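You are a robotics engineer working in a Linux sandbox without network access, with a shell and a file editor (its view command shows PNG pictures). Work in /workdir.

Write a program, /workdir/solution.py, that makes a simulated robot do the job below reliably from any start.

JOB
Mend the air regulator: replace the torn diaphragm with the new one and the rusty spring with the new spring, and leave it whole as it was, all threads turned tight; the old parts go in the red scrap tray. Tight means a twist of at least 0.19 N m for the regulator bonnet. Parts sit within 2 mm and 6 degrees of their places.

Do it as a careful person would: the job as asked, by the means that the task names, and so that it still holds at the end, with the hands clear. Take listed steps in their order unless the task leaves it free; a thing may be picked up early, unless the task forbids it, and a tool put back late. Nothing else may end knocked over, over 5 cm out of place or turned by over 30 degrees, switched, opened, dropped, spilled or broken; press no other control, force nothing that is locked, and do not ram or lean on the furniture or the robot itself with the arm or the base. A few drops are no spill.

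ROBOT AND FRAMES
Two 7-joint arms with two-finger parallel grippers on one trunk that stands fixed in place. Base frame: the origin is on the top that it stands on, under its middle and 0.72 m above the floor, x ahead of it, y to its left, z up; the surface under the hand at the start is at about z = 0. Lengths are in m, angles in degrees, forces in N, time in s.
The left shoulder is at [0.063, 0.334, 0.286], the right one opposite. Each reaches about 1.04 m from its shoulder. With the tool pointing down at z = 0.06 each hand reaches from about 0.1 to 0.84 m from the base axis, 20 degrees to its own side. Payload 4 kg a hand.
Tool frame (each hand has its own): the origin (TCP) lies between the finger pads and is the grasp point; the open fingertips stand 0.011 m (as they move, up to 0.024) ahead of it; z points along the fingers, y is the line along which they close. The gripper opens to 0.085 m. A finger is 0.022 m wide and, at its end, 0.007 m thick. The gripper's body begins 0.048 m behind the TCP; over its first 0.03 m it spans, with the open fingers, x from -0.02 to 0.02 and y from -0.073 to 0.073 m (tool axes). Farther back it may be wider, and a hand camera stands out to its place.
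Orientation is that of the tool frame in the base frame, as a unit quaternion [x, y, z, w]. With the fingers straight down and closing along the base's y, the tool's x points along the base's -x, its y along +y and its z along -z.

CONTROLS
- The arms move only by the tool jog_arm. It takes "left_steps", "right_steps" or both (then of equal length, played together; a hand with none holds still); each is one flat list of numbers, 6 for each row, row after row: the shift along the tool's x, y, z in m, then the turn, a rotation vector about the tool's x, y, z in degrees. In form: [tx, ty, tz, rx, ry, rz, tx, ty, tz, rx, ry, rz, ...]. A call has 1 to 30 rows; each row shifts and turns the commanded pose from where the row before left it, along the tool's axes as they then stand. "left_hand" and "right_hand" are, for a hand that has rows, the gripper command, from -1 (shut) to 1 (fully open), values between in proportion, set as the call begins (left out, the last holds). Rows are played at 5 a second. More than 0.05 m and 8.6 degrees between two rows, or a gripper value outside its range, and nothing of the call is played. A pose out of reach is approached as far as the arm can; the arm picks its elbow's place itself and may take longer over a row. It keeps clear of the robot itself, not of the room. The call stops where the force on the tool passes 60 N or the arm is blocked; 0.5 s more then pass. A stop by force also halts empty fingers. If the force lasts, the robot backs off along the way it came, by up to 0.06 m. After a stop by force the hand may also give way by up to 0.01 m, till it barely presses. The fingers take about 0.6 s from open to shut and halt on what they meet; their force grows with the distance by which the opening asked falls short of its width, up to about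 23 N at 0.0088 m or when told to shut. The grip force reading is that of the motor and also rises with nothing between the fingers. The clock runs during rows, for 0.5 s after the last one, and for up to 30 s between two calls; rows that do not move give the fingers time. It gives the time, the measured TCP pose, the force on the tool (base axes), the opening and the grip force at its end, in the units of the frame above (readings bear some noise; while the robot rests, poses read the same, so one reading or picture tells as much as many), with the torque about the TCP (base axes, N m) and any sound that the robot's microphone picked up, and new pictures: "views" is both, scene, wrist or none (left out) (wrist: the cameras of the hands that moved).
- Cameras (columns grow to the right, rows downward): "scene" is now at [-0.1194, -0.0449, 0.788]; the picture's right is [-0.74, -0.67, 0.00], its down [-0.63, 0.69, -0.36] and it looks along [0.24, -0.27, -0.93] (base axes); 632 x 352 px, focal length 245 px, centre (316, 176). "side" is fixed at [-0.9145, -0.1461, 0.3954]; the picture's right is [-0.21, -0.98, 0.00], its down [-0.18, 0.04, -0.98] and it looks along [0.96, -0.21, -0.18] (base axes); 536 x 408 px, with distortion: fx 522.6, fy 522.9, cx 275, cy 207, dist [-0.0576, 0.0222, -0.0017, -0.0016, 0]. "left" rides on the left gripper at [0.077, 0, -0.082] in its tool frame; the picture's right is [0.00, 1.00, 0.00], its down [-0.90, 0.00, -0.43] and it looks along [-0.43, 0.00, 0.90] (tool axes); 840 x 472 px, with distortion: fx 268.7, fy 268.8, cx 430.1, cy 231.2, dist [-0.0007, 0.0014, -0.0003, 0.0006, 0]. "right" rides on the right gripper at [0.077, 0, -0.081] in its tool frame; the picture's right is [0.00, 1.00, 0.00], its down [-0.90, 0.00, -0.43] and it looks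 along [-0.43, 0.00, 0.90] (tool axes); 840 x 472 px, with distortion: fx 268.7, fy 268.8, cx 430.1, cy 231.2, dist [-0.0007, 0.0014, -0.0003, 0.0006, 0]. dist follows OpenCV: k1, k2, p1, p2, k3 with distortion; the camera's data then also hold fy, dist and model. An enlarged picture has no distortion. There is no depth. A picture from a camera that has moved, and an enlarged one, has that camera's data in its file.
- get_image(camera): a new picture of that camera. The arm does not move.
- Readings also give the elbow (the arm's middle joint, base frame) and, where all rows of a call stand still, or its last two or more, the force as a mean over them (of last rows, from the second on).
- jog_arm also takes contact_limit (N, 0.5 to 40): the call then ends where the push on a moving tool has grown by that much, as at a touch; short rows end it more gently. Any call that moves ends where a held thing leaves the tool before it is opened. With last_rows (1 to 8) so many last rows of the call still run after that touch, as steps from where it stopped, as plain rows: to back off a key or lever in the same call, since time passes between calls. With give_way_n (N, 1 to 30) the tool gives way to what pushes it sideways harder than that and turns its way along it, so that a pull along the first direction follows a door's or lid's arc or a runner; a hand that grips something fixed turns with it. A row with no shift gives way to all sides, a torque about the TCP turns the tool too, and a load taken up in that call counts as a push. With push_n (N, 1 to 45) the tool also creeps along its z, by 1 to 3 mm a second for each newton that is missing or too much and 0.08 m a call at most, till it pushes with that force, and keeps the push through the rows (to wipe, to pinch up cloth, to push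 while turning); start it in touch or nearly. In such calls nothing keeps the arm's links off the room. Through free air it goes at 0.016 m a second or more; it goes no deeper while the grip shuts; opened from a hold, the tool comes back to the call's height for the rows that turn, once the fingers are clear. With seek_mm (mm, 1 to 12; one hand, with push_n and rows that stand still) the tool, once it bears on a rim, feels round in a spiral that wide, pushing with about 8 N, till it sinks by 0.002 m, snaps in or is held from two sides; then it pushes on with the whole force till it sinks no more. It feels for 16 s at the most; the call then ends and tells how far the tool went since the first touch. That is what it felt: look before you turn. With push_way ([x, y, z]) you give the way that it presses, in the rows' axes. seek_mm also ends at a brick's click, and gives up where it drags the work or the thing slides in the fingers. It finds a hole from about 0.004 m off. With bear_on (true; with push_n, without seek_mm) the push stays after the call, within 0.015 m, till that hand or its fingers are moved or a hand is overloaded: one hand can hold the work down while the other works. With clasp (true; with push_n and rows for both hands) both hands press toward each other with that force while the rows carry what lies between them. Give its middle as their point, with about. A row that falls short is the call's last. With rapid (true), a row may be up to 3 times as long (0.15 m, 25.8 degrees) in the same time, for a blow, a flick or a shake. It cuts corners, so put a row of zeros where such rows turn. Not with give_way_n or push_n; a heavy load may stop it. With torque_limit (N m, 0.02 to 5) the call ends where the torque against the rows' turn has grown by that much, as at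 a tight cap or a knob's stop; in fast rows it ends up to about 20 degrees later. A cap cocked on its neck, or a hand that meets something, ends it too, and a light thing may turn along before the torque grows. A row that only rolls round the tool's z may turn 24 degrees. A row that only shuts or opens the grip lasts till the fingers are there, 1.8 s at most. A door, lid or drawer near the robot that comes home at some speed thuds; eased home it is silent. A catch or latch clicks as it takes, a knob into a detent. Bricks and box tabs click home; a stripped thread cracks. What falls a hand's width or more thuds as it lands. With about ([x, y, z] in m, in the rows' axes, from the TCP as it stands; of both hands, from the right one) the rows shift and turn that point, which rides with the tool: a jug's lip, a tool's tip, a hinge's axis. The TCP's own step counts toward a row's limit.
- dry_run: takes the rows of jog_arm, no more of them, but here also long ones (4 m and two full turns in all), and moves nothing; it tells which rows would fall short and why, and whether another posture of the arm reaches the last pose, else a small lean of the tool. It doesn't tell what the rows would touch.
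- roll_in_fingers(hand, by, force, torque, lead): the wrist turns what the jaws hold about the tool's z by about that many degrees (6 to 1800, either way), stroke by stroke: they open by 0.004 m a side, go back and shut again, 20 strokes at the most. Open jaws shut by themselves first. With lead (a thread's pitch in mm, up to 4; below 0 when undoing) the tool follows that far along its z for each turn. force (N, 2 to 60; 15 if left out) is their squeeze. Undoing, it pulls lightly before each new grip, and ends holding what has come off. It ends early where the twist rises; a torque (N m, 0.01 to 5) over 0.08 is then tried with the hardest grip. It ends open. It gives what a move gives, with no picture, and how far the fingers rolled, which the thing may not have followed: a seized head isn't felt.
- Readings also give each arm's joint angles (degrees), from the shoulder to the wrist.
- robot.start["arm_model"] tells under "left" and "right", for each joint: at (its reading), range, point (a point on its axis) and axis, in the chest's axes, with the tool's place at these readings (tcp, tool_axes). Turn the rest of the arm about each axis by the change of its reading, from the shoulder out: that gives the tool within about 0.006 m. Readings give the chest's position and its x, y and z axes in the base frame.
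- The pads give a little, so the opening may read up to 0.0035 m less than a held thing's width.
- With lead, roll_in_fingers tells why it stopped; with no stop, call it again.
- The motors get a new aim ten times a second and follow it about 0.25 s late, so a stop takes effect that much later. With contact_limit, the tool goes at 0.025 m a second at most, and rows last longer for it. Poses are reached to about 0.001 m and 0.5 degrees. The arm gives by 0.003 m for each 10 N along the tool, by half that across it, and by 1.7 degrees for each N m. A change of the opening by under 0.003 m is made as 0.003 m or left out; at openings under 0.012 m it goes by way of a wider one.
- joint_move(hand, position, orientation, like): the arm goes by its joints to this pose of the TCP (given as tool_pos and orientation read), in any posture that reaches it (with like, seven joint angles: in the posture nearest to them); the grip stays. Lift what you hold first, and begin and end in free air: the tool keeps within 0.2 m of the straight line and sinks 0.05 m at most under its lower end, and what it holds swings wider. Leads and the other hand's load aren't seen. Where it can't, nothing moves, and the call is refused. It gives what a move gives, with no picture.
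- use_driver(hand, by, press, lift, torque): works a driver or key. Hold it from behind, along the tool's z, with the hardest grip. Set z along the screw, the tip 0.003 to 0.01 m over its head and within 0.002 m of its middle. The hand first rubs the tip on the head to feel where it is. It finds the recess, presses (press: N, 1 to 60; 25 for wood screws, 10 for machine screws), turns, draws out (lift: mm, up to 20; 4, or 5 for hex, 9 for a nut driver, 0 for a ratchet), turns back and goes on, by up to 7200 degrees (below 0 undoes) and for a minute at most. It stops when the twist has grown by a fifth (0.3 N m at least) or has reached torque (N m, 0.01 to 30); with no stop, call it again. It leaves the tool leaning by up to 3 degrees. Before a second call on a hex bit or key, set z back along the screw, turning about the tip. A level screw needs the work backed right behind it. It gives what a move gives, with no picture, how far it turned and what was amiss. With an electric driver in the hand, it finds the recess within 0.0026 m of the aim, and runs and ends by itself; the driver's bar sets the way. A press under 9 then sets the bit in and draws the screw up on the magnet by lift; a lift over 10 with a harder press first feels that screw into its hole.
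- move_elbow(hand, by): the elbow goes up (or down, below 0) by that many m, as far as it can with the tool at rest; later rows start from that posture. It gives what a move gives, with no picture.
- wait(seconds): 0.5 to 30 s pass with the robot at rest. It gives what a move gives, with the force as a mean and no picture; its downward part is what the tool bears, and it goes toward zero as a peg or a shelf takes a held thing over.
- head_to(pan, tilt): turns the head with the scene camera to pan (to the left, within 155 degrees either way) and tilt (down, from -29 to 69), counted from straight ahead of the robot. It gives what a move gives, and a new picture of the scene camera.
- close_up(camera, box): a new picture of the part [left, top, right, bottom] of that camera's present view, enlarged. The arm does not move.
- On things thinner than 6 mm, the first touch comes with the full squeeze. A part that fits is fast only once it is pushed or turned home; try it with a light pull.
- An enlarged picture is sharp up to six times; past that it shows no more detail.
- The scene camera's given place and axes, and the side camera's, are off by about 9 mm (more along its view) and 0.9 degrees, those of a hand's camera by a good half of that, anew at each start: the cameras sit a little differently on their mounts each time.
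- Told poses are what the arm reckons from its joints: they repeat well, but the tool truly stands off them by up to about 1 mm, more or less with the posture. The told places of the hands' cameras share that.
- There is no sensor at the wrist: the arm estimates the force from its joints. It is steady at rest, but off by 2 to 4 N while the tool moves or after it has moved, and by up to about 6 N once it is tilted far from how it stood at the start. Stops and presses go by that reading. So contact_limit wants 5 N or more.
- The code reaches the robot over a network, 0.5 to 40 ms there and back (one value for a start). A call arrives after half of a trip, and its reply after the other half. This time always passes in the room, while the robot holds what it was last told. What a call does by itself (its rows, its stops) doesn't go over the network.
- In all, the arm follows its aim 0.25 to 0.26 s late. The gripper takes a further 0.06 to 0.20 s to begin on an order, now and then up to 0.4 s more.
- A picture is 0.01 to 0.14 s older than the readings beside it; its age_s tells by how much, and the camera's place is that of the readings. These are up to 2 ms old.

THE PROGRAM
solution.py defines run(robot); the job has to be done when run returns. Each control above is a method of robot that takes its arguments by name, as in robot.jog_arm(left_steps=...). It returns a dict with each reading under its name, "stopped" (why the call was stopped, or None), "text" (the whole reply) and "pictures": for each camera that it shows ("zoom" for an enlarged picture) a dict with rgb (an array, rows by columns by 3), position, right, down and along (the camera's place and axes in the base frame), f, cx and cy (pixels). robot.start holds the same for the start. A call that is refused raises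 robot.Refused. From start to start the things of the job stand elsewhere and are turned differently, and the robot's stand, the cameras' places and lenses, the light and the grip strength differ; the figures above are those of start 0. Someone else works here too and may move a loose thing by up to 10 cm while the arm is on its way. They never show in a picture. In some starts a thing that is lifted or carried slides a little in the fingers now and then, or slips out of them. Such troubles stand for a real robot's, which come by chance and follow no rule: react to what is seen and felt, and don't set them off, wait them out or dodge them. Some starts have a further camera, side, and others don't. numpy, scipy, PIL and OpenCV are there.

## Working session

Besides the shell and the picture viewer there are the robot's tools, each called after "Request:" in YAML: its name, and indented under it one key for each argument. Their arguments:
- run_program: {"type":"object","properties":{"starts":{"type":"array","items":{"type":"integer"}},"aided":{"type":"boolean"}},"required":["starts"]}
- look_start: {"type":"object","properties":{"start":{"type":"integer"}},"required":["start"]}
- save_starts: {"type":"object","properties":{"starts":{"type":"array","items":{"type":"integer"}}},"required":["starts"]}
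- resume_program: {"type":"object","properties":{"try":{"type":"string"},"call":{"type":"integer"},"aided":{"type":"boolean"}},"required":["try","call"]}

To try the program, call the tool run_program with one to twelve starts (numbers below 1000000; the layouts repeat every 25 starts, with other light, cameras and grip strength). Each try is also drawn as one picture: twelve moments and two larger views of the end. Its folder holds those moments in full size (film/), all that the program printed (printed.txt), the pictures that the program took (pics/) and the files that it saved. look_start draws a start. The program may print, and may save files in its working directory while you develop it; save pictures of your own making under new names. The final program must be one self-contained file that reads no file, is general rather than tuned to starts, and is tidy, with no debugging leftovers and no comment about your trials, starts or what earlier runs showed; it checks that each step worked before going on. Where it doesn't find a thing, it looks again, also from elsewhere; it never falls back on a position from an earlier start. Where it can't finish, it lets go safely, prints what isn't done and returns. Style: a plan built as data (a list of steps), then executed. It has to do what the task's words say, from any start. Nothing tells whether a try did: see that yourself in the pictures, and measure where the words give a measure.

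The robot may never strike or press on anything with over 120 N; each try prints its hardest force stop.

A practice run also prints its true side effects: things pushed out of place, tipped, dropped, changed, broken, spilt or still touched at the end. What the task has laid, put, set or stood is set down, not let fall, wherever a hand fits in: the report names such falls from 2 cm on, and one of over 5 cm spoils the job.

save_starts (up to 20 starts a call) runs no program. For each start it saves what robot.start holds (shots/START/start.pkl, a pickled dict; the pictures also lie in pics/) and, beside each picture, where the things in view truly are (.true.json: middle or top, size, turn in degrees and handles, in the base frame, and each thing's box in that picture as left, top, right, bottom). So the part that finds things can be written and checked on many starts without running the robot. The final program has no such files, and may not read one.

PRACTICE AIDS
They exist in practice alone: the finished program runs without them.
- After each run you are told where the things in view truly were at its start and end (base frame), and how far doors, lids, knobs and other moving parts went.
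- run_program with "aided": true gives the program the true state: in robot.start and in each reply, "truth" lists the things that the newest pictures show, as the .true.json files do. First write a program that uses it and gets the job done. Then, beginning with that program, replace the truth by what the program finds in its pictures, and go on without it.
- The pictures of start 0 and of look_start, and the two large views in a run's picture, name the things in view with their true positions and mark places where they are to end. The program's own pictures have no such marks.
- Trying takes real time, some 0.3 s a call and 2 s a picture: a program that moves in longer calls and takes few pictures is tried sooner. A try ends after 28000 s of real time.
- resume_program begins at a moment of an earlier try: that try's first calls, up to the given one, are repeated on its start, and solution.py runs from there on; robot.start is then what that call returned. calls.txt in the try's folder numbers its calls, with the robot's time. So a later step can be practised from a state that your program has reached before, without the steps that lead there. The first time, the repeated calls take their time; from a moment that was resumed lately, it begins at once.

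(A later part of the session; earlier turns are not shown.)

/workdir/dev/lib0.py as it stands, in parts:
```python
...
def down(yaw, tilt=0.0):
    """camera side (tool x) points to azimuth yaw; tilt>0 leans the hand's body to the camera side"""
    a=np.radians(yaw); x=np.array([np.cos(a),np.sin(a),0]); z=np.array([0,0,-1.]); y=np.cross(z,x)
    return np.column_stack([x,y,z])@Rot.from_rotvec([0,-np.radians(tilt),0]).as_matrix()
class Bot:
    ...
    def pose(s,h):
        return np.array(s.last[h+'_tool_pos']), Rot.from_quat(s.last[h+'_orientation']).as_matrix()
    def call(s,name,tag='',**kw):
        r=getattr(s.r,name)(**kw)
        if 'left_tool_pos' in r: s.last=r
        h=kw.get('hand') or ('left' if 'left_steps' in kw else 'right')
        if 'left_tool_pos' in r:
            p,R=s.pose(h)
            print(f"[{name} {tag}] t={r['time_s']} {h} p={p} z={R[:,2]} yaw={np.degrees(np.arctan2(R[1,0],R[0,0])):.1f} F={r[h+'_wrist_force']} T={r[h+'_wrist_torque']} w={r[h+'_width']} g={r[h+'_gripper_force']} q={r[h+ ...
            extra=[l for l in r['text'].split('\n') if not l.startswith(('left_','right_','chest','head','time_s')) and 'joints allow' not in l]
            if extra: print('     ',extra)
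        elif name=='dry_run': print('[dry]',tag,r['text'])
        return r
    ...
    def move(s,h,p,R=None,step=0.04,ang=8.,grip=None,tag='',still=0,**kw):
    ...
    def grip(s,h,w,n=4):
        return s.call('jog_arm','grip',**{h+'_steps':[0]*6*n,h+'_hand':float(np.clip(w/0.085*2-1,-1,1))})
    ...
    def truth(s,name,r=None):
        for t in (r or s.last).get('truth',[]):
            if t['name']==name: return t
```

View /tmp/m.png

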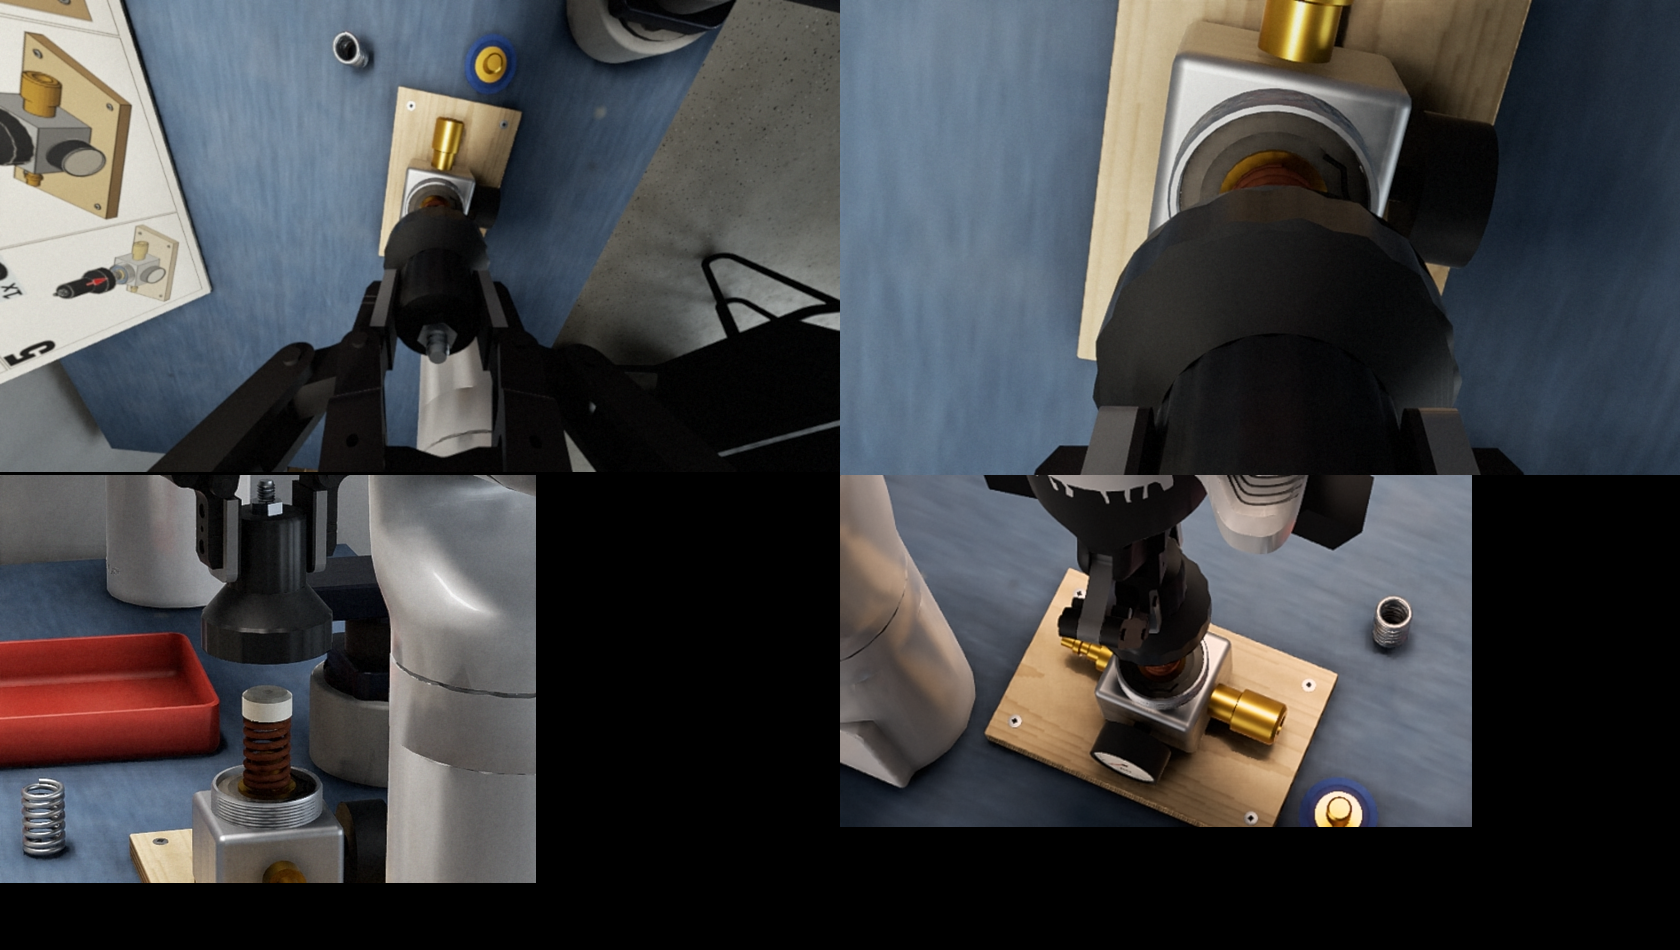

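```bash
cd /workdir; cat > dev/kin.py <<'EOF'
import numpy as np, pickle
from scipy.spatial.transform import Rotation as Rot
np.set_printoptions(precision=4, suppress=True, linewidth=200)
class Chain:
    def __init__(s,start,h):
        m=start['arm_model'][h]; c=np.array(start['chest position']); A=np.array(start['chest axes']).T
        s.q0=np.radians(m['at']); s.P=np.array(m['point'])@A.T+c; s.W=np.array(m['axis'])@A.T; s.W/=np.linalg.norm(s.W,axis=1)[:,None]
        s.tcp=A@np.array(m['tcp'])+c; s.R0=A@np.array(m['tool_axes']).T; s.rng=np.radians(m['range'])
    def fk(s,q):
        R=np.eye(3);t=np.zeros(3);P=[];W=[]
        for i in range(7):
            P.append(R@s.P[i]+t);W.append(R@s.W[i])
            r=Rot.from_rotvec(s.W[i]*(q[i]-s.q0[i])).as_matrix()
            t=t+R@(s.P[i]-r@s.P[i]);R=R@r
        return R@s.tcp+t,R@s.R0,np.array(P),np.array(W)
    def jac(s,q):
        p,R,P,W=s.fk(q)
        return p,R,np.vstack([np.cross(W,p-P).T,W.T])
    def track(s,q,p1,R1,n=30,w=np.ones(7)):
        p0,R0,_,_=s.fk(q); rv=Rot.from_matrix(R0.T@R1).as_rotvec()
        for k in list(range(1,n+1))+[n,n]:
            p,R,J=s.jac(q); pt=p0+(p1-p0)*k/n; Rt=R0@Rot.from_rotvec(rv*k/n).as_matrix()
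            e=np.r_[pt-p,Rot.from_matrix(Rt@R.T).as_rotvec()]
            q=q+w*(np.linalg.pinv(J*w)@e)
        return q
if __name__=='__main__':
    st=pickle.load(open('shots/3/start.pkl','rb')); C=Chain(st,'right')
    print(C.fk(np.zeros(7)))
    print(Chain(st,'left').fk(np.zeros(7)))
    seq=[st['right_joint angles'],[37.3, 30.6, -57.6, 81.5, 25.8, 81.9, 175.1],[55.5, 45.5, -53.2, 80.9, 36.8, 72.1, 158.5],[34.5, 48.2, -60.3, 142.3, 140.5, 44.1, 62.6],[41.2, 61.2, -89.9, 93.9, 61.3, 87.8, 135.7],[48.2, 64.1, -86.9, 80.6, 63.8, 91.5, 141.5],[47.8, 69.0, -83.3, 86.1, 68.7, 85.2, 138.2],
      [51.3, 56.3, -63.7, 85.6, 51.9, 71.1, 157.9],[95.8, 39.9, 21.0, 87.7, -16.4, 55.4, 90.0],[51.3, 55.8, -63.6, 86.2, 52.2, 70.4, 157.0],
      st['right_joint angles'],[63.9, 33.6, 0.1, 61.4, 0.0, 85.1, 116.1],[68.4, 36.0, 6.3, 70.1, 10.3, 67.6, 112.9]]
    for a,b in zip(seq,seq[1:]):
        p,R,_,_=C.fk(np.radians(b)); print(np.degrees(C.track(np.radians(a),p,R)).round(1),b,p)
EOF
python3 dev/kin.py
```

```text
(array([ 0.0601, -0.3288,  1.3303]), array([[-1.    , -0.0005,  0.0001],
       [ 0.0005, -1.    , -0.    ],
       [ 0.0001, -0.    ,  1.    ]]), array([[ 0.06  , -0.3301,  0.1573],
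       [ 0.0599, -0.3355,  0.2856],
       [ 0.06  , -0.3419,  0.496 ],
       [ 0.0599, -0.3355,  0.7064],
       [ 0.0599, -0.3291,  0.9148],
       [ 0.06  , -0.329 ,  1.0208],
       [ 0.06  , -0.3288,  1.1882]]), array([[ 0.    ,  0.    ,  1.    ],
       [ 0.0004,  1.    ,  0.    ],
       [-0.0001,  0.    , -1.    ],
       [ 0.0003,  1.    , -0.    ],
       [-0.0001, -0.    , -1.    ],
       [ 0.0003,  1.    ,  0.    ],
       [-0.0001,  0.    , -1.    ]]))
(array([0.0601, 0.3285, 1.3301]), array([[-1.    , -0.0004,  0.    ],
       [ 0.0004, -1.    , -0.0001],
       [ 0.    , -0.0001,  1.    ]]), array([[0.0602, 0.3299, 0.1573],
       [0.0603, 0.3353, 0.2856],
       [0.0603, 0.3416, 0.496 ],
       [0.0603, 0.3352, 0.7064],
       [0.0603, 0.3289, 0.9147],
       [0.0602, 0.3287, 1.0206],
       [0.0602, 0.3285, 1.1881]]), array([[ 0.    ,  0.    , -1.    ],
       [ 0.0003,  1.    ,  0.    ],
       [ 0.    ,  0.    ,  1.    ],
       [ 0.0004,  1.    ,  0.0001],
       [ 0.    , -0.    ,  1.    ],
       [ 0.0004,  1.    ,  0.    ],
       [ 0.    , -0.0001,  1.    ]]))
[ 58.7  21.7 -19.4  82.3   7.3  77.3 191.4] [37.3, 30.6, -57.6, 81.5, 25.8, 81.9, 175.1] [0.1999 0.0996 0.2989]
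[ 56.8  44.2 -49.9  81.   34.3  70.9 160.3] [55.5, 45.5, -53.2, 80.9, 36.8, 72.1, 158.5] [0.118  0.1849 0.1805]
[112.3  38.6  52.  144.9  49.9 -51.1 138.9] [34.5, 48.2, -60.3, 142.3, 140.5, 44.1, 62.6] [0.1201 0.1063 0.1004]
[ 47.2  40.9 -59.2  94.1  37.5  66.9 154.7] [41.2, 61.2, -89.9, 93.9, 61.3, 87.8, 135.7] [0.1192 0.1245 0.1792]
[ 48.2  63.8 -86.4  80.6  63.4  91.1 141.7] [48.2, 64.1, -86.9, 80.6, 63.8, 91.5, 141.5] [0.1214 0.1854 0.1787]
[ 47.8  69.1 -83.4  86.1  68.8  85.3 138.2] [47.8, 69.0, -83.3, 86.1, 68.7, 85.2, 138.2] [0.1207 0.1846 0.1122]
[ 47.8  69.6 -84.9  85.5  69.1  86.8 148.4] [51.3, 56.3, -63.7, 85.6, 51.9, 71.1, 157.9] [0.1205 0.1848 0.1169]
[ 62.3  44.9 -36.8  86.1  29.4  58.8  53.5] [95.8, 39.9, 21.0, 87.7, -16.4, 55.4, 90.0] [0.1198 0.1855 0.1175]
[ 76.9  39.4 -10.6  87.3   8.6  53.5 189.5] [51.3, 55.8, -63.6, 86.2, 52.2, 70.4, 157.0] [0.1199 0.1857 0.1184]
[ 24.7  34.1 -51.7  67.2  26.   89.9 109.1] [52.8, 25.9, 2.7, 68.5, -1.3, 85.5, 129.8] [0.3708 0.0594 0.3303]
[ 64.6  33.6   1.5  61.4  -0.8  85.1 116.6] [63.9, 33.6, 0.1, 61.4, 0.0, 85.1, 116.1] [0.2996 0.1599 0.2991]
[ 67.8  36.    5.3  70.1  11.   67.7 112.4] [68.4, 36.0, 6.3, 70.1, 10.3, 67.6, 112.9] [0.3706 0.1693 0.2398]
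```

```bash
cd /workdir; cat > dev/e4.py <<'EOF'
def bon(b,r=None):
    t=b.truth('regulator bonnet',r); return (t['centre'],t['foot_top_z'],t['yaw'],t['tilt'])
def run(robot):
    b=Bot(robot); h='right'
    p=np.array([0.12,0.185,0])
    b.move(h,p+[0,0,0.18],down(140),grip=0.15)
    b.call('wait',hand=h,seconds=1) if 0 else None
    b.call('jog_arm','still',right_steps=[0]*30)
    for i in range(3): b.move(h,p+[0,0,0.18],down(140),tag='corr')
    b.move(h,p+[0,0,0.113],down(140),step=0.01)
    for i in range(2): b.move(h,p+[0,0,0.113],down(140),tag='corr')
    for k in range(14):
        t=time.time()
        b.grip(h,0,1)
        r=b.call('jog_arm','undo',right_steps=[0,0,-0.0015/30,0,0,-12]*8)
        print('   ',k,bon(b))
        if k>=10:
            r=b.call('jog_arm','pull',right_steps=[0,0,-0.001,0,0,0]*4+[0]*18)
            print('   ',k,bon(b))
            if bon(b)[0][2]>0.1005: break
            r=b.call('jog_arm',right_steps=[0,0,0.001,0,0,0]*4)
        b.grip(h,0.044,1)
        r=b.call('jog_arm','back',right_steps=[0,0,0,0,0,12]*8)
        print('real',time.time()-t)
EOF
sed -i "s/ q={r\[h+'_joint angles'\]} stop={r\['stopped'\]}/ q={r[h+'_joint angles']} {r.get(h+'_mean force','')} {r['stopped'] or ''}/" dev/lib0.py
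cat dev/lib0.py dev/e4.py > solution.py
```

```text
(no output)
```

Request:
run_program:
  starts: [3]
  aided: true

```text
start 3: the program ran to its end; ended at 92 s after 57 calls; force stops 0; side effects: rg bonnet is still touched; picture: runs/008_start3/film.png
truly, at the start (base frame, m): new diaphragm middle [0.094, 0.07, 0.009], turned 48.0 degrees; new spring middle [0.207, 0.083, 0.017], turned -87.0 degrees; regulator bonnet middle [0.12, 0.185, 0.094], turned -90.0 degrees; scrap top [0.177, -0.088, 0.004], turned -93.0 degrees; regulator leaflet middle [0.482, 0.164, 0.133], turned -85.0 degrees; red scrap tray middle [0.177, -0.088, 0.015], turned -93.0 degrees
truly, at the end (base frame, m): new diaphragm middle [0.094, 0.07, 0.009], turned 48.0 degrees; new spring middle [0.207, 0.083, 0.017], turned -87.0 degrees; regulator bonnet middle [0.121, 0.184, 0.103], turned -16.0 degrees; scrap top [0.177, -0.088, 0.004], turned -93.0 degrees; red scrap tray middle [0.177, -0.088, 0.015], turned -93.0 degrees; regulator leaflet middle [0.482, 0.164, 0.133], turned -85.0 degrees
ight p=[0.1201 0.1851 0.1213] z=[ 0.0018  0.0009 -1.    ] yaw=-124.2 F=[-1.1, 2.5, 0.2] T=[-0.17, -0.12, 0.06] w=0.044 g=0.1 q=[71.7, 40.5, -19.4, 86.5, 15.4, 55.6, 140.3] [0.01, 2.49, -0.07] 
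[jog_arm back] t=76.6 right p=[0.1202 0.1846 0.1216] z=[-0.0014 -0.0038 -1.    ] yaw=139.7 F=[-0.4, 0.9, 0.5] T=[0.08, 0.27, 0.13] w=0.044 g=0.1 q=[87.3, 38.7, 7.0, 87.0, -5.5, 54.8, 60.9]  
real 11.078346252441406
[jog_arm grip] t=78.0 right p=[0.12   0.1843 0.1214] z=[-0.0021 -0.0056 -1.    ] yaw=139.7 F=[0.4, 0.6, 0.8] T=[0.02, 0.32, 0.1] w=0.0339 g=24.0 q=[87.3, 38.7, 6.9, 87.0, -5.4, 54.8, 60.8] [0.27, 0.31, 0.98] 
[jog_arm undo] t=80.1 right p=[0.1201 0.1852 0.122 ] z=[ 0.0018  0.0009 -1.    ] yaw=-123.9 F=[1.3, -0.3, 0.2] T=[0.11, 0.34, 0.09] w=0.0339 g=23.2 q=[71.9, 40.5, -19.2, 86.4, 15.1, 55.7, 140.7]  
    10 ([0.12, 0.185, 0.098], [0.061, 0.135], -111.0, 0)
[jog_arm pull] t=82.0 right p=[0.1201 0.1852 0.122 ] z=[ 0.0018  0.0009 -1.    ] yaw=-123.9 F=[1.0, 4.3, -7.6] T=[0.16, 0.32, 0.1] w=0.0339 g=23.5 q=[71.9, 40.5, -19.2, 86.4, 15.1, 55.6, 140.7] [1.04, 4.19, -7.66] 
    10 ([0.12, 0.185, 0.098], [0.061, 0.135], -112.0, 0)
[jog_arm ] t=83.3 right p=[0.1201 0.1852 0.122 ] z=[ 0.0018  0.0009 -1.    ] yaw=-123.9 F=[0.7, 2.0, 0.2] T=[0.1, 0.35, 0.1] w=0.0339 g=23.3 q=[71.8, 40.5, -19.3, 86.4, 15.1, 55.6, 140.6]  
[jog_arm grip] t=84.2 right p=[0.1204 0.1842 0.1221] z=[ 0.0018  0.0009 -1.    ] yaw=-123.9 F=[0.4, 0.3, 0.0] T=[0.04, 0.19, 0.16] w=0.0445 g=0.1 q=[71.7, 40.4, -19.3, 86.6, 15.1, 55.5, 140.7] [0.7, 0.88, -0.14] 
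[jog_arm back] t=86.3 right p=[0.1205 0.1847 0.1222] z=[-0.0014 -0.0038 -1.    ] yaw=139.7 F=[1.4, 0.3, 1.0] T=[0.15, 0.35, 0.03] w=0.0445 g=0.0 q=[87.2, 38.7, 6.7, 86.9, -5.2, 54.9, 60.8]  
real 17.231613159179688
[jog_arm grip] t=87.9 right p=[0.12   0.1843 0.1226] z=[-0.0021 -0.0056 -1.    ] yaw=139.8 F=[-1.3, -1.0, 1.4] T=[0.13, 0.16, -0.04] w=0.0344 g=23.8 q=[87.1, 38.7, 6.6, 86.8, -5.2, 55.1, 60.8] [-0.5, -0.67, 1.5] 
[jog_arm undo] t=90.0 right p=[0.1206 0.185  0.1226] z=[-0.0019  0.0035 -1.    ] yaw=-124.2 F=[1.0, 1.0, -0.1] T=[0.03, 0.45, 0.05] w=0.0344 g=23.7 q=[71.9, 40.2, -18.7, 86.6, 14.4, 55.4, 141.1]  
    11 ([0.121, 0.185, 0.099], [0.061, 0.136], -16.0, 0)
[jog_arm pull] t=91.9 right p=[0.1205 0.1847 0.1266] z=[-0.0019  0.0035 -1.    ] yaw=-124.5 F=[0.4, 0.3, 0.1] T=[0.02, 0.18, -0.07] w=0.0344 g=23.8 q=[71.9, 39.9, -18.8, 86.4, 14.3, 55.9, 141.0] [0.36, 0.31, -0.04] 
    11 ([0.121, 0.184, 0.103], [0.065, 0.14], -16.0, 0)
```

```bash
cd /workdir; d=$(ls -d runs/* | tail -1); cut -c1-330 $d/printed.txt | grep -v "jog_arm grip" | sed 's/jog_arm //; s/right //' | head -48
```

```text
[] t=2.9 p=[0.1203 0.1855 0.1805] z=[-0.0051 -0.0024 -1.    ] yaw=140.0 F=[2.8, -0.6, 0.5] T=[0.29, 0.58, 0.13] w=0.0493 g=0.0 q=[86.4, 34.6, 5.6, 82.4, -3.8, 63.4, 60.0]  
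[still] t=5.1 p=[0.1203 0.1855 0.1804] z=[-0.0051 -0.0024 -1.    ] yaw=140.1 F=[2.7, -0.5, 0.5] T=[0.28, 0.58, 0.14] w=0.0493 g=0.0 q=[86.4, 34.6, 5.6, 82.4, -3.8, 63.4, 60.0] [2.78, -0.56, 0.52] 
[corr] t=5.8 p=[0.1192 0.185  0.1804] z=[ 0.0026  0.0012 -1.    ] yaw=140.1 F=[0.7, -0.9, 1.3] T=[0.21, 0.24, 0.09] w=0.0493 g=0.1 q=[86.9, 34.4, 5.8, 82.8, -3.5, 62.9, 59.5]  
[corr] t=6.5 p=[0.1208 0.1845 0.1796] z=[ 0.0026  0.0012 -1.    ] yaw=139.6 F=[0.8, 0.9, 1.1] T=[0.01, 0.24, 0.05] w=0.0493 g=0.1 q=[87.8, 34.4, 7.5, 83.0, -4.5, 62.8, 60.1]  
[corr] t=7.2 p=[0.1192 0.1849 0.1792] z=[ 0.0026  0.0012 -1.    ] yaw=140.1 F=[0.6, 0.7, 1.3] T=[0.18, 0.14, -0.04] w=0.0493 g=0.0 q=[87.8, 34.4, 7.3, 82.9, -4.4, 62.8, 60.3]  
[] t=9.1 p=[0.1202 0.1847 0.1128] z=[-0.0051 -0.0024 -1.    ] yaw=140.1 F=[0.4, 0.6, 0.1] T=[0.13, 0.04, 0.18] w=0.0493 g=0.1 q=[86.5, 39.4, 5.8, 87.5, -4.8, 53.5, 60.9]  
[corr] t=9.8 p=[0.1198 0.1856 0.1134] z=[ 0.0026  0.0012 -1.    ] yaw=140.1 F=[1.1, 1.1, 1.0] T=[0.08, 0.29, -0.11] w=0.0493 g=0.0 q=[87.0, 39.3, 6.0, 87.6, -4.5, 53.2, 60.4]  
[corr] t=10.6 p=[0.1202 0.184  0.1122] z=[-0.0007 -0.0019 -1.    ] yaw=139.7 F=[-0.2, 0.3, -0.9] T=[0.13, 0.24, 0.14] w=0.0493 g=0.1 q=[86.7, 39.4, 5.9, 87.8, -4.8, 53.2, 60.5]  
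[undo] t=14.2 p=[0.1198 0.1849 0.1139] z=[ 0.0018  0.0009 -1.    ] yaw=-124.2 F=[0.1, 1.6, 1.1] T=[-0.19, 0.16, 0.07] w=0.0344 g=23.6 q=[72.1, 41.0, -18.7, 87.1, 15.1, 54.3, 140.5]  
    0 ([0.12, 0.185, 0.094], [0.057, 0.131], 6.0, 0)
[back] t=17.2 p=[0.1203 0.1849 0.1144] z=[ 0.0019 -0.0007 -1.    ] yaw=139.7 F=[0.5, 0.4, 1.7] T=[0.08, 0.17, 0.07] w=0.0437 g=0.0 q=[87.5, 39.2, 7.0, 87.6, -5.4, 53.5, 60.9]  
real 12.862929344177246
[undo] t=20.6 p=[0.1197 0.1851 0.1144] z=[ 0.0018  0.0009 -1.    ] yaw=-124.2 F=[-1.8, -0.3, -1.1] T=[0.01, 0.19, -0.03] w=0.0339 g=23.8 q=[71.7, 41.1, -19.6, 86.9, 15.8, 54.7, 139.9]  
    1 ([0.12, 0.185, 0.095], [0.058, 0.132], 102.0, 0)
[back] t=23.6 p=[0.1204 0.1853 0.115 ] z=[ 0.0026  0.0012 -1.    ] yaw=139.5 F=[-0.7, -0.1, -0.5] T=[0.23, 0.09, 0.05] w=0.0445 g=0.0 q=[87.2, 39.2, 6.5, 87.5, -4.9, 53.6, 60.3]  
real 11.162655591964722
[undo] t=27.1 p=[0.1198 0.1851 0.1156] z=[ 0.0018  0.0009 -1.    ] yaw=-124.2 F=[0.4, 1.3, 1.3] T=[0.02, 0.26, 0.11] w=0.0347 g=23.6 q=[72.0, 40.9, -19.0, 86.9, 15.2, 54.6, 140.3]  
    2 ([0.12, 0.185, 0.095], [0.058, 0.132], -161.0, 0)
[back] t=30.2 p=[0.1203 0.1849 0.1154] z=[ 0.0012 -0.0026 -1.    ] yaw=139.7 F=[1.2, 1.0, -0.1] T=[0.07, 0.3, -0.03] w=0.044 g=0.0 q=[87.2, 39.2, 6.7, 87.3, -5.2, 53.9, 60.7]  
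real 11.155714750289917
[undo] t=34.6 p=[0.1198 0.1851 0.1161] z=[-0.0001  0.0045 -1.    ] yaw=-124.2 F=[1.5, 0.9, 0.4] T=[0.15, 0.41, -0.02] w=0.0347 g=23.6 q=[71.9, 40.8, -19.0, 87.0, 15.2, 54.5, 140.4]  
    3 ([0.12, 0.185, 0.096], [0.059, 0.133], -65.0, 0)
[back] t=38.6 p=[0.12   0.1848 0.116 ] z=[ 0.0019 -0.0007 -1.    ] yaw=139.3 F=[2.4, 1.4, 0.8] T=[0.07, 0.63, 0.16] w=0.0445 g=0.0 q=[87.5, 39.1, 7.0, 87.5, -5.4, 53.8, 60.4]  
real 14.24000883102417
[undo] t=42.1 p=[0.1199 0.1848 0.1171] z=[ 0.0018  0.0009 -1.    ] yaw=-124.2 F=[-0.7, 0.6, 0.6] T=[0.07, -0.01, -0.08] w=0.0347 g=23.8 q=[71.8, 40.9, -19.3, 86.8, 15.3, 54.9, 140.3]  
    4 ([0.12, 0.185, 0.096], [0.059, 0.133], 31.0, 0)
[back] t=45.1 p=[0.1203 0.1853 0.1176] z=[-0.0007 -0.0019 -1.    ] yaw=139.4 F=[0.9, 0.8, 1.4] T=[0.0, 0.26, -0.01] w=0.044 g=0.0 q=[87.1, 39.1, 6.6, 87.2, -5.1, 54.2, 60.4]  
real 10.62996530532837
[undo] t=48.1 p=[0.1196 0.1849 0.118 ] z=[ 0.0009 -0.0018 -1.    ] yaw=-124.2 F=[-2.2, 0.0, 1.8] T=[-0.07, 0.09, -0.01] w=0.0344 g=23.7 q=[72.0, 40.8, -19.1, 86.6, 15.1, 55.2, 140.4]  
    5 ([0.12, 0.185, 0.096], [0.059, 0.133], 127.0, 0)
[back] t=51.1 p=[0.1208 0.1851 0.1183] z=[-0.0014 -0.0038 -1.    ] yaw=139.4 F=[1.3, 0.1, -1.2] T=[0.16, 0.34, 0.08] w=0.0448 g=0.0 q=[87.0, 39.0, 6.4, 87.1, -5.0, 54.3, 60.4]  
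real 10.306760787963867
[undo] t=54.8 p=[0.1199 0.1852 0.119 ] z=[ 0.  0. -1.] yaw=-124.2 F=[1.5, -0.7, 0.4] T=[0.32, 0.54, 0.08] w=0.0339 g=23.3 q=[71.8, 40.8, -19.3, 86.5, 15.2, 55.4, 140.3]  
    6 ([0.12, 0.185, 0.097], [0.06, 0.134], -137.0, 0)
[back] t=57.8 p=[0.1202 0.1841 0.119 ] z=[-0.0033 -0.0031 -1.    ] yaw=139.3 F=[0.8, 1.2, 0.1] T=[-0.07, 0.45, -0.02] w=0.0445 g=0.0 q=[87.0, 38.8, 6.5, 87.3, -5.2, 54.3, 60.3]  
real 10.08843183517456
[undo] t=61.0 p=[0.1198 0.185  0.12  ] z=[-0.0026 -0.0036 -1.    ] yaw=-124.1 F=[-1.5, -1.4, 0.8] T=[0.06, 0.29, 0.04] w=0.0347 g=23.7 q=[71.4, 40.9, -20.0, 86.2, 15.6, 55.9, 140.2]  
    7 ([0.12, 0.185, 0.097], [0.06, 0.134], -41.0, 0)
[back] t=64.0 p=[0.1202 0.1851 0.1194] z=[-0.0026 -0.0012 -1.    ] yaw=139.6 F=[1.1, 0.9, -0.3] T=[-0.02, 0.32, 0.06] w=0.044 g=0.2 q=[86.7, 38.8, 5.9, 87.2, -4.7, 54.3, 60.2]  
real 10.110424995422363
[undo] t=67.2 p=[0.1197 0.185  0.12  ] z=[ 0.0045  0.0001 -1.    ] yaw=-123.8 F=[-0.7, -0.2, 0.9] T=[-0.1, 0.28, 0.02] w=0.0347 g=24.4 q=[72.2, 40.6, -18.8, 86.5, 15.0, 55.4, 140.8]  
    8 ([0.12, 0.185, 0.098], [0.061, 0.135], 56.0, 0)
[back] t=70.3 p=[0.1206 0.1851 0.1206] z=[-0.0044 -0.0005 -1.    ] yaw=139.6 F=[1.1, 0.4, -0.1] T=[0.15, 0.17, -0.01] w=0.0445 g=0.0 q=[87.1, 38.7, 6.8, 87.1, -5.6, 54.5, 61.1]  
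real 10.471744775772095
[undo] t=73.6 p=[0.1197 0.1853 0.1214] z=[ 0.0018  0.0009 -1.    ] yaw=-124.2 F=[-0.3, 3.3, 0.5] T=[-0.08, 0.08, 0.0] w=0.0347 g=24.1 q=[71.8, 40.5, -19.4, 86.4, 15.4, 55.6, 140.2]  
    9 ([0.12, 0.185, 0.098], [0.061, 0.135], 152.0, 0)
[back] t=76.6 p=[0.1202 0.1846 0.1216] z=[-0.0014 -0.0038 -1.    ] yaw=139.7 F=[-0.4, 0.9, 0.5] T=[0.08, 0.27, 0.13] w=0.044 g=0.1 q=[87.3, 38.7, 7.0, 87.0, -5.5, 54.8, 60.9]  
real 11.078346252441406
```

```bash
cd /workdir; cat > dev/e5.py <<'EOF'
def bon(b,r=None):
    t=b.truth('regulator bonnet',r); return (t['centre'],t['foot_top_z'],t['yaw'],t['tilt'])
def run(robot):
    b=Bot(robot); h='right'
    p=np.array([0.12,0.185,0])
    b.move(h,p+[0,0,0.145],step=0.005)
    b.move(h,p+[0,0,0.145],down(-124),step=0.005)
    b.move(h,p+[0,0,0.130],down(-124),step=0.005); print(bon(b))
    for z in [0.126,0.124,0.122,0.120]:
        b.call('jog_arm','down',right_steps=[0,0,0.001,0,0,0]*(4 if z==0.126 else 2)+[0]*12); print(bon(b))
    for k in range(15):
        t=time.time()
        if k: b.grip(h,0,1)
        r=b.call('jog_arm','do',right_steps=[0,0,0.0015/30,0,0,12]*8+[0]*12,torque_limit=0.3)
        print('   ',k,bon(b))
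        if r['stopped']:
            r=b.call('jog_arm','still',right_steps=[0]*24)
            for i in range(5):
                r=b.call('jog_arm','more',right_steps=[0,0,0,0,0,2]*2+[0]*18);print('   ',k,bon(b))
            break
        b.grip(h,0.044,1)
        b.move(h,p+[0,0,0.117-0.0004*k],down(-124),ang=8.5,tag='back')
    b.grip(h,0.05,1);print('   ',k,bon(b))
EOF
cat dev/lib0.py dev/e5.py > solution.py
```

```text
(no output)
```

Request:
resume_program:
  try: "008_start3"
  call: 57
  aided: true

```text
start 3: the program ran to its end; ended at 229 s after 67 calls; force stops 0; side effects: none; picture: runs/009_start3/film.png
truly, at the start (base frame, m): new diaphragm middle [0.094, 0.07, 0.009], turned 48.0 degrees; new spring middle [0.207, 0.083, 0.017], turned -87.0 degrees; regulator bonnet middle [0.12, 0.185, 0.094], turned -90.0 degrees; scrap top [0.177, -0.088, 0.004], turned -93.0 degrees; regulator leaflet middle [0.482, 0.164, 0.133], turned -85.0 degrees; red scrap tray middle [0.177, -0.088, 0.015], turned -93.0 degrees
truly, at the end (base frame, m): new diaphragm middle [0.094, 0.07, 0.009], turned 48.0 degrees; new spring middle [0.207, 0.083, 0.017], turned -87.0 degrees; regulator bonnet middle [0.12, 0.185, 0.096], turned 72.0 degrees; scrap top [0.177, -0.088, 0.004], turned -93.0 degrees; red scrap tray middle [0.177, -0.088, 0.015], turned -93.0 degrees; regulator leaflet middle [0.482, 0.164, 0.133], turned -85.0 degrees
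059, 0.133], 5.0, 0)
[jog_arm grip] t=206.5 right p=[0.1225 0.1833 0.1127] z=[-0.0022  0.0114 -0.9999] yaw=140.0 F=[0.8, 1.6, -0.1] T=[-0.07, 0.22, 0.12] w=0.0445 g=0.0 q=[75.3, 39.7, -12.4, 88.4, 9.9, 52.3, 49.1] [1.17, 2.26, 0.07] 
[jog_arm back] t=209.6 right p=[0.1168 0.1909 0.1108] z=[ 0.0009 -0.0018 -1.    ] yaw=-123.9 F=[3.0, -2.4, -0.7] T=[0.02, 0.31, -0.05] w=0.0448 g=1.3 q=[62.9, 46.2, -37.1, 85.3, 30.6, 59.0, 128.6]  
[jog_arm grip] t=210.6 right p=[0.1217 0.1882 0.1122] z=[ 0.0047 -0.0088 -1.    ] yaw=-123.7 F=[7.1, -9.3, 6.5] T=[-0.23, 0.1, 0.06] w=0.0336 g=23.3 q=[62.4, 46.1, -37.2, 85.2, 30.6, 59.7, 129.2] [5.76, -6.46, 2.95] 
[jog_arm do] t=213.1 right p=[0.122  0.1829 0.1117] z=[ 0.0077 -0.0198 -0.9998] yaw=140.1 F=[9.4, -19.9, 10.6] T=[-0.2, 0.23, 0.22] w=0.0339 g=23.4 q=[76.0, 40.8, -12.2, 86.2, 10.3, 55.2, 48.7] [9.24, -19.1, 9.07] 
    13 ([0.12, 0.185, 0.095], [0.058, 0.133], -25.0, 0)
[jog_arm grip] t=214.4 right p=[0.122  0.1828 0.1117] z=[ 0.0077 -0.0198 -0.9998] yaw=140.2 F=[1.4, 0.3, 1.0] T=[-0.01, 0.3, 0.07] w=0.0445 g=0.0 q=[76.0, 40.8, -12.3, 86.3, 10.4, 55.1, 48.8] [1.37, 0.15, 1.01] 
[jog_arm back] t=217.3 right p=[0.1166 0.1908 0.1097] z=[-0.0064  0.0079 -0.9999] yaw=-124.3 F=[4.0, -6.4, 1.0] T=[0.01, 0.05, 0.06] w=0.0456 g=3.0 q=[62.3, 46.1, -37.4, 86.0, 30.6, 58.0, 128.3]  
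[jog_arm grip] t=218.7 right p=[0.1216 0.188  0.1104] z=[ 0.0034  0.0063 -1.    ] yaw=-124.1 F=[10.0, -10.9, 3.5] T=[-0.33, 0.11, 0.0] w=0.0339 g=23.7 q=[62.1, 45.8, -37.3, 86.3, 31.0, 58.2, 128.5] [9.06, -10.7, 3.7] 
[jog_arm do] t=222.8 right p=[0.1222 0.1828 0.1099] z=[ 0.001  -0.0089 -1.    ] yaw=140.1 F=[9.5, -21.2, 7.8] T=[-0.36, 0.04, 0.14] w=0.0339 g=23.3 q=[75.4, 40.7, -12.7, 87.1, 10.3, 54.0, 48.9] [9.49, -21.28, 7.8] 
    14 ([0.12, 0.185, 0.095], [0.058, 0.132], -56.0, 0)
[jog_arm grip] t=224.1 right p=[0.1222 0.1827 0.1099] z=[-0.0008 -0.0082 -1.    ] yaw=140.3 F=[0.5, 0.8, -0.3] T=[0.02, 0.19, 0.02] w=0.0445 g=0.2 q=[75.3, 40.7, -12.8, 87.1, 10.4, 53.9, 49.0] [0.37, 0.61, -0.24] 
[jog_arm back] t=227.0 right p=[0.116  0.1906 0.1095] z=[ 0.0024  0.0126 -0.9999] yaw=-124.5 F=[7.1, -9.3, 0.4] T=[-0.18, 0.19, -0.08] w=0.0465 g=5.4 q=[62.5, 45.9, -37.6, 86.4, 31.4, 57.7, 127.2]  
[jog_arm grip] t=228.7 right p=[0.1168 0.1903 0.1097] z=[ 0.0043  0.009  -1.    ] yaw=-124.5 F=[0.5, 1.0, 1.6] T=[0.06, 0.22, 0.03] w=0.0507 g=0.1 q=[62.5, 46.0, -37.5, 86.3, 31.4, 58.0, 127.2] [0.83, 0.9, 1.48] 
    14 ([0.12, 0.185, 0.096], [0.059, 0.133], 72.0, 0)
```

```bash
cd /workdir; d=$(ls -d runs/* | tail -1); cut -c1-330 $d/printed.txt | grep -v "jog_arm grip" | grep -v back | sed 's/jog_arm //; s/right //; s/q=\[[^]]*\]//' | head -38
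```

```text
[] t=93.2 p=[0.12   0.1849 0.1456] z=[-0.0019  0.0035 -1.    ] yaw=-124.5 F=[1.6, 1.5, -1.0] T=[-0.09, 0.44, -0.12] w=0.0344 g=23.8   
[] t=93.9 p=[0.1195 0.1852 0.1439] z=[ 0.0001 -0.0045 -1.    ] yaw=-123.9 F=[0.8, 0.2, -1.0] T=[0.03, 0.3, 0.06] w=0.0344 g=23.2   
[] t=95.0 p=[0.121  0.1851 0.1305] z=[-0.0036  0.0026 -1.    ] yaw=-123.9 F=[1.8, 1.3, -0.6] T=[-0.08, 0.42, 0.07] w=0.0344 g=23.5   
([0.121, 0.185, 0.107], [0.069, 0.144], -15.0, 0)
[down] t=96.7 p=[0.1207 0.1854 0.127 ] z=[-0.0027  0.0008 -1.    ] yaw=-123.8 F=[0.8, 0.4, 0.1] T=[0.02, 0.31, 0.22] w=0.0344 g=23.5  [0.78, 0.33, 0.3] 
([0.121, 0.185, 0.103], [0.066, 0.14], -15.0, 0)
[down] t=98.0 p=[0.1207 0.1854 0.1251] z=[-0.0019  0.0035 -1.    ] yaw=-123.8 F=[2.0, -0.5, 0.2] T=[0.16, 0.37, 0.31] w=0.0344 g=23.4  [2.03, -0.39, 0.16] 
([0.121, 0.185, 0.101], [0.064, 0.138], -15.0, 0)
[down] t=99.3 p=[0.1198 0.1853 0.1226] z=[-0.0009  0.0018 -1.    ] yaw=-123.8 F=[-0.6, 0.1, -1.4] T=[0.19, 0.34, 0.22] w=0.0339 g=23.7  [-0.16, 0.09, -1.24] 
([0.12, 0.185, 0.099], [0.062, 0.136], -16.0, 0)
[down] t=100.6 p=[0.1198 0.1853 0.1226] z=[-0.0019  0.0035 -1.    ] yaw=-123.8 F=[-0.7, 1.4, 3.0] T=[0.11, 0.38, 0.22] w=0.0339 g=23.3  [-0.77, 1.36, 2.98] 
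([0.12, 0.185, 0.099], [0.062, 0.136], -16.0, 0)
[do] t=103.1 p=[0.1199 0.1842 0.1224] z=[-0.0031  0.0032 -1.    ] yaw=140.5 F=[-2.1, 0.1, 5.4] T=[0.01, 0.1, 0.35] w=0.0339 g=23.5  [-2.12, -0.01, 5.37] 
    0 ([0.12, 0.185, 0.098], [0.061, 0.135], -112.0, 0)
[do] t=111.3 p=[0.1207 0.1839 0.1141] z=[-0.0002 -0.0063 -1.    ] yaw=139.5 F=[0.6, -5.2, 2.7] T=[0.12, 0.33, 0.09] w=0.0339 g=23.2  [0.63, -4.99, 2.62] 
    1 ([0.12, 0.185, 0.098], [0.061, 0.135], 153.0, 0)
[do] t=119.5 p=[0.1213 0.1834 0.116 ] z=[ 0.0055 -0.0084 -1.    ] yaw=140.3 F=[3.9, -6.9, 2.4] T=[-0.04, 0.38, -0.05] w=0.0347 g=24.0  [3.66, -7.05, 2.67] 
    2 ([0.12, 0.185, 0.097], [0.06, 0.134], 57.0, 0)
[do] t=127.1 p=[0.1219 0.1827 0.1157] z=[ 0.0038 -0.0014 -1.    ] yaw=140.2 F=[4.3, -11.0, 6.3] T=[-0.31, 0.35, 0.21] w=0.0347 g=23.5  [4.44, -11.0, 6.81] 
    3 ([0.12, 0.185, 0.097], [0.06, 0.134], -39.0, 0)
[do] t=135.2 p=[0.1231 0.182  0.1151] z=[ 0.0066 -0.011  -0.9999] yaw=139.8 F=[7.3, -18.2, 8.4] T=[-0.02, 0.17, 0.14] w=0.0347 g=23.7  [7.93, -17.95, 8.26] 
    4 ([0.12, 0.185, 0.097], [0.06, 0.134], -92.0, 0)
[do] t=144.8 p=[0.1226 0.1823 0.1132] z=[ 0.001  -0.0089 -1.    ] yaw=139.8 F=[10.2, -20.8, 9.2] T=[-0.52, 0.06, 0.01] w=0.0339 g=23.6  [10.19, -21.12, 9.31] 
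    5 ([0.12, 0.185, 0.097], [0.06, 0.134], -116.0, 0)
[do] t=153.6 p=[0.1177 0.1863 0.1138] z=[ 0.  0. -1.] yaw=139.8 F=[8.7, -17.6, 5.9] T=[-0.43, 0.08, 0.14] w=0.0336 g=23.7  [10.12, -19.81, 6.07] 
    6 ([0.12, 0.185, 0.097], [0.06, 0.134], -85.0, 0)
[do] t=161.7 p=[0.1227 0.1824 0.1151] z=[-0.0002 -0.0063 -1.    ] yaw=140.2 F=[11.8, -24.1, 7.1] T=[-0.37, 0.22, 0.14] w=0.0339 g=24.1  [11.58, -23.93, 7.05] 
    7 ([0.12, 0.185, 0.097], [0.06, 0.134], -56.0, 0)
[do] t=169.1 p=[0.1178 0.186  0.1129] z=[ 0.0055 -0.0099 -0.9999] yaw=148.7 F=[9.0, -22.1, 7.4] T=[-0.58, -0.01, 0.01] w=0.0336 g=24.0   
      ['hand out of reach, approached as far as the arm can: row 8 (row 8: the arm would meet the other arm; short by 0.0 m and 9.0 degrees)']
    8 ([0.12, 0.185, 0.097], [0.06, 0.134], -17.0, 0)
[do] t=176.6 p=[0.1206 0.1838 0.1143] z=[ 0.0007  0.0019 -1.    ] yaw=140.0 F=[-3.0, -3.9, 4.6] T=[0.24, 0.44, 0.12] w=0.0336 g=23.3  [-2.77, -3.77, 4.45] 
    9 ([0.12, 0.185, 0.097], [0.06, 0.134], -85.0, 0)
[do] t=184.6 p=[0.1218 0.1831 0.1123] z=[ 0.0038 -0.0014 -1.    ] yaw=139.8 F=[-0.2, -7.7, 5.4] T=[0.28, 0.1, -0.04] w=0.0344 g=23.5  [-0.03, -7.16, 5.19] 
    10 ([0.12, 0.185, 0.096], [0.059, 0.133], 179.0, 0)
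[do] t=194.7 p=[0.1222 0.1826 0.1129] z=[ 0.0024 -0.0051 -1.    ] yaw=140.4 F=[5.2, -11.0, 3.7] T=[-0.1, 0.32, 0.13] w=0.0347 g=23.4  [5.11, -11.02, 3.66] 
    11 ([0.12, 0.185, 0.096], [0.059, 0.133], 83.0, 0)
[do] t=204.5 p=[0.1218 0.1829 0.1129] z=[ 0.0075 -0.0027 -1.    ] yaw=140.0 F=[8.5, -12.1, 6.3] T=[-0.4, 0.14, 0.08] w=0.0339 g=24.1  [8.56, -12.41, 6.48] 
```

```bash
cd /workdir; cat > dev/e6.py <<'EOF'
def run(robot):
    b=Bot(robot); h='right'
    def J(tag,rows,**k):
        r=robot.jog_arm(right_steps=rows,**k); b.last=r; p,R=b.pose(h)
        print(tag,(p*1000).round(1),(np.degrees(R[:2,2])).round(2),round(np.degrees(np.arctan2(R[1,0],R[0,0])),2),r['right_wrist_force'],r['stopped'] or '',r['time_s']); return r
    t=time.time()
    r=b.call('joint_move',hand=h,position=[0.29,0.06,0.12],orientation=list(map(float,Rot.from_matrix(down(0)).as_quat())),like=[59,38,0,85,0,57,-59]); print('real',time.time()-t)
    J('z+5',[0,0,0.005,0,0,0])
    J('30x.04mm',[0,0,0.00004,0,0,0]*30)
    J('30x.06mm',[0,0,0.00006,0,0,0]*30)
    J('yaw3',[0,0,0,0,0,3])
    J('20x.04deg',[0,0,0,0,0,0.04]*20)
    J('20x.14deg',[0,0,0,0,0,0.14]*20)
    for i in range(5): J('x+.4',[0.0004,0,0,0,0,0])
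    for i in range(5): J('x-.4',[-0.0004,0,0,0,0,0])
    for i in range(4): J('y+.4',[0,0.0004,0,0,0,0])
    for i in range(4): J('y-.4',[0,-0.0004,0,0,0,0])
    for i in range(3): J('x+.4 z4',[0.0004,0,0.004,0,0,0])
    for i in range(3): J('x-.4 z4',[-0.0004,0,0.004,0,0,0])
    for i in range(3): J('y+.4 z4',[0,0.0004,0.004,0,0,0])
    for i in range(3): J('y-.4 z4',[0,-0.0004,0.004,0,0,0])
    J('shut',[0,0,0.025,0,0,0,0,0,0,0,0,0],right_hand=-1)
    J('touch',[0,0,0.002,0,0,0]*15,contact_limit=5)
    J('still',[0]*18)
    J('up10',[0,0,-0.01,0,0,0])
    J('dn3',[0,0,0.003,0,0,0])
    for i in range(8): J('dn1',[0,0,0.001,0,0,0])
    J('up10',[0,0,-0.01,0,0,0])
    J('open',[0]*6,right_hand=1)
    J('touch',[0,0,0.001,0,0,0]*25,contact_limit=5)
    J('up10',[0,0,-0.01,0,0,0])
EOF
cat dev/lib0.py dev/e6.py > solution.py
```

```text
(no output)
```

Request:
run_program:
  starts: [3]

```text
start 3: the program ran to its end; ended at 76 s after 54 calls; force stops 0; side effects: none; picture: runs/010_start3/film.png
truly, at the start (base frame, m): new diaphragm middle [0.094, 0.07, 0.009], turned 48.0 degrees; new spring middle [0.207, 0.083, 0.017], turned -87.0 degrees; regulator bonnet middle [0.12, 0.185, 0.094], turned -90.0 degrees; scrap top [0.177, -0.088, 0.004], turned -93.0 degrees; regulator leaflet middle [0.482, 0.164, 0.133], turned -85.0 degrees; red scrap tray middle [0.177, -0.088, 0.015], turned -93.0 degrees
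truly, at the end (base frame, m): new diaphragm middle [0.094, 0.07, 0.009], turned 48.0 degrees; new spring middle [0.207, 0.083, 0.017], turned -87.0 degrees; regulator bonnet middle [0.12, 0.185, 0.094], turned -90.0 degrees; scrap top [0.177, -0.088, 0.004], turned -93.0 degrees; red scrap tray middle [0.177, -0.088, 0.015], turned -93.0 degrees; regulator leaflet middle [0.482, 0.164, 0.133], turned -85.0 degrees
1  59.  111.7] [-0.01 -0.11] -6.42 [0.0, -0.1, 1.2]  45.2
y-.4 [289.8  59.  111.8] [ 0.11 -0.12] -6.42 [0.0, 0.0, 1.1]  46.0
y-.4 [289.6  59.9 111.9] [ 0.11 -0.12] -6.42 [-0.2, 0.2, 0.8]  46.7
x+.4 z4 [290.3  59.4 107.5] [-0.01 -0.23] -6.42 [1.1, 0.8, 1.4]  47.4
x+.4 z4 [290.5  60.1 103.9] [ 0.11 -0.12] -6.42 [1.0, 0.6, 0.3]  48.1
x+.4 z4 [291.   59.7  99.6] [-0.01 -0.11] -6.42 [1.7, 2.0, -0.5]  48.8
x-.4 z4 [291.2  59.6  95.8] [ 0.1  -0.24] -6.42 [0.8, 1.3, 0.9]  49.5
x-.4 z4 [290.5  59.9  91.8] [ 0.11 -0.12] -6.42 [1.9, -0.5, 0.4]  50.2
x-.4 z4 [289.6  60.   87.9] [ 0.11 -0.12] -6.31 [0.5, -0.3, -0.2]  50.9
y+.4 z4 [289.9  59.2  83.8] [ 0.1  -0.24] -6.42 [0.3, 0.2, -0.3]  51.6
y+.4 z4 [290.1  59.2  80.3] [ 0.11 -0.12] -6.42 [0.7, 1.1, -0.2]  52.3
y+.4 z4 [289.3  58.7  76.1] [-0.01 -0.11] -6.31 [1.3, 1.0, 0.7]  53.0
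y-.4 z4 [290.4  59.1  72.1] [-0.01 -0.23] -6.42 [0.9, 0.6, 1.7]  53.7
y-.4 z4 [290.2  59.4  68. ] [ 0.11 -0.12] -6.42 [1.1, 0.9, 0.5]  54.4
y-.4 z4 [290.   59.6  64.2] [ 0.11 -0.12] -6.42 [1.0, 0.0, -0.1]  55.1
shut [290.2  59.9  39.2] [ 0.11 -0.12] -6.54 [1.4, 0.7, -0.3]  56.5
touch [290.   59.2  24.4] [ 0.11 -0.12] -6.54 [0.9, 0.2, 1.4] stopped in row 10 (right hand): the force on the tool changed by as much as was asked; the commanded pose now lies on the row's line, as far along as the tool got 58.9
still [290.1  59.3  24.4] [ 0.11 -0.12] -6.54 [1.1, 0.2, 1.1]  60.0
up10 [290.   59.3  34.4] [ 0.11 -0.12] -6.54 [1.7, 0.0, -1.2]  60.7
dn3 [290.2  60.   31.4] [ 0.11 -0.12] -6.54 [1.5, 0.5, 0.8]  61.4
dn1 [290.2  59.9  29.9] [ 0.11 -0.12] -6.54 [0.7, 0.2, 0.3]  62.1
dn1 [290.   59.7  29.1] [ 0.11 -0.12] -6.54 [0.8, 0.7, 0.2]  62.8
dn1 [289.9  59.6  29.1] [ 0.11 -0.12] -6.54 [0.7, 0.7, 0.1]  63.5
dn1 [289.9  59.8  27.9] [ 0.11 -0.12] -6.54 [0.9, 0.2, -0.4]  64.2
dn1 [290.   59.6  26.8] [ 0.11 -0.12] -6.54 [1.2, 0.6, 0.6]  64.9
dn1 [289.9  59.7  25.6] [ 0.11 -0.12] -6.54 [0.1, 1.6, 1.2]  65.6
dn1 [290.2  59.8  24.5] [ 0.11 -0.12] -6.54 [0.7, 0.6, 1.0]  66.3
dn1 [290.2  59.9  24.4] [ 0.11 -0.12] -6.54 [0.6, 0.1, 3.1]  67.0
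up10 [290.3  59.7  33.7] [ 0.11 -0.12] -6.54 [0.2, 0.0, 0.7]  67.9
open [290.2  59.9  33.7] [ 0.11 -0.12] -6.54 [0.2, 0.0, 0.6]  69.2
touch [290.   60.1  11.6] [ 0.11 -0.01] -6.54 [0.5, 0.6, 1.3] stopped in row 25 (right hand): the force on the tool changed by as much as was asked; the commanded pose now lies on the row's line, as far along as the tool got 74.8
up10 [290.1  59.7  21.4] [ 0.11 -0.12] -6.54 [0.6, 0.7, 0.2]  75.5
```

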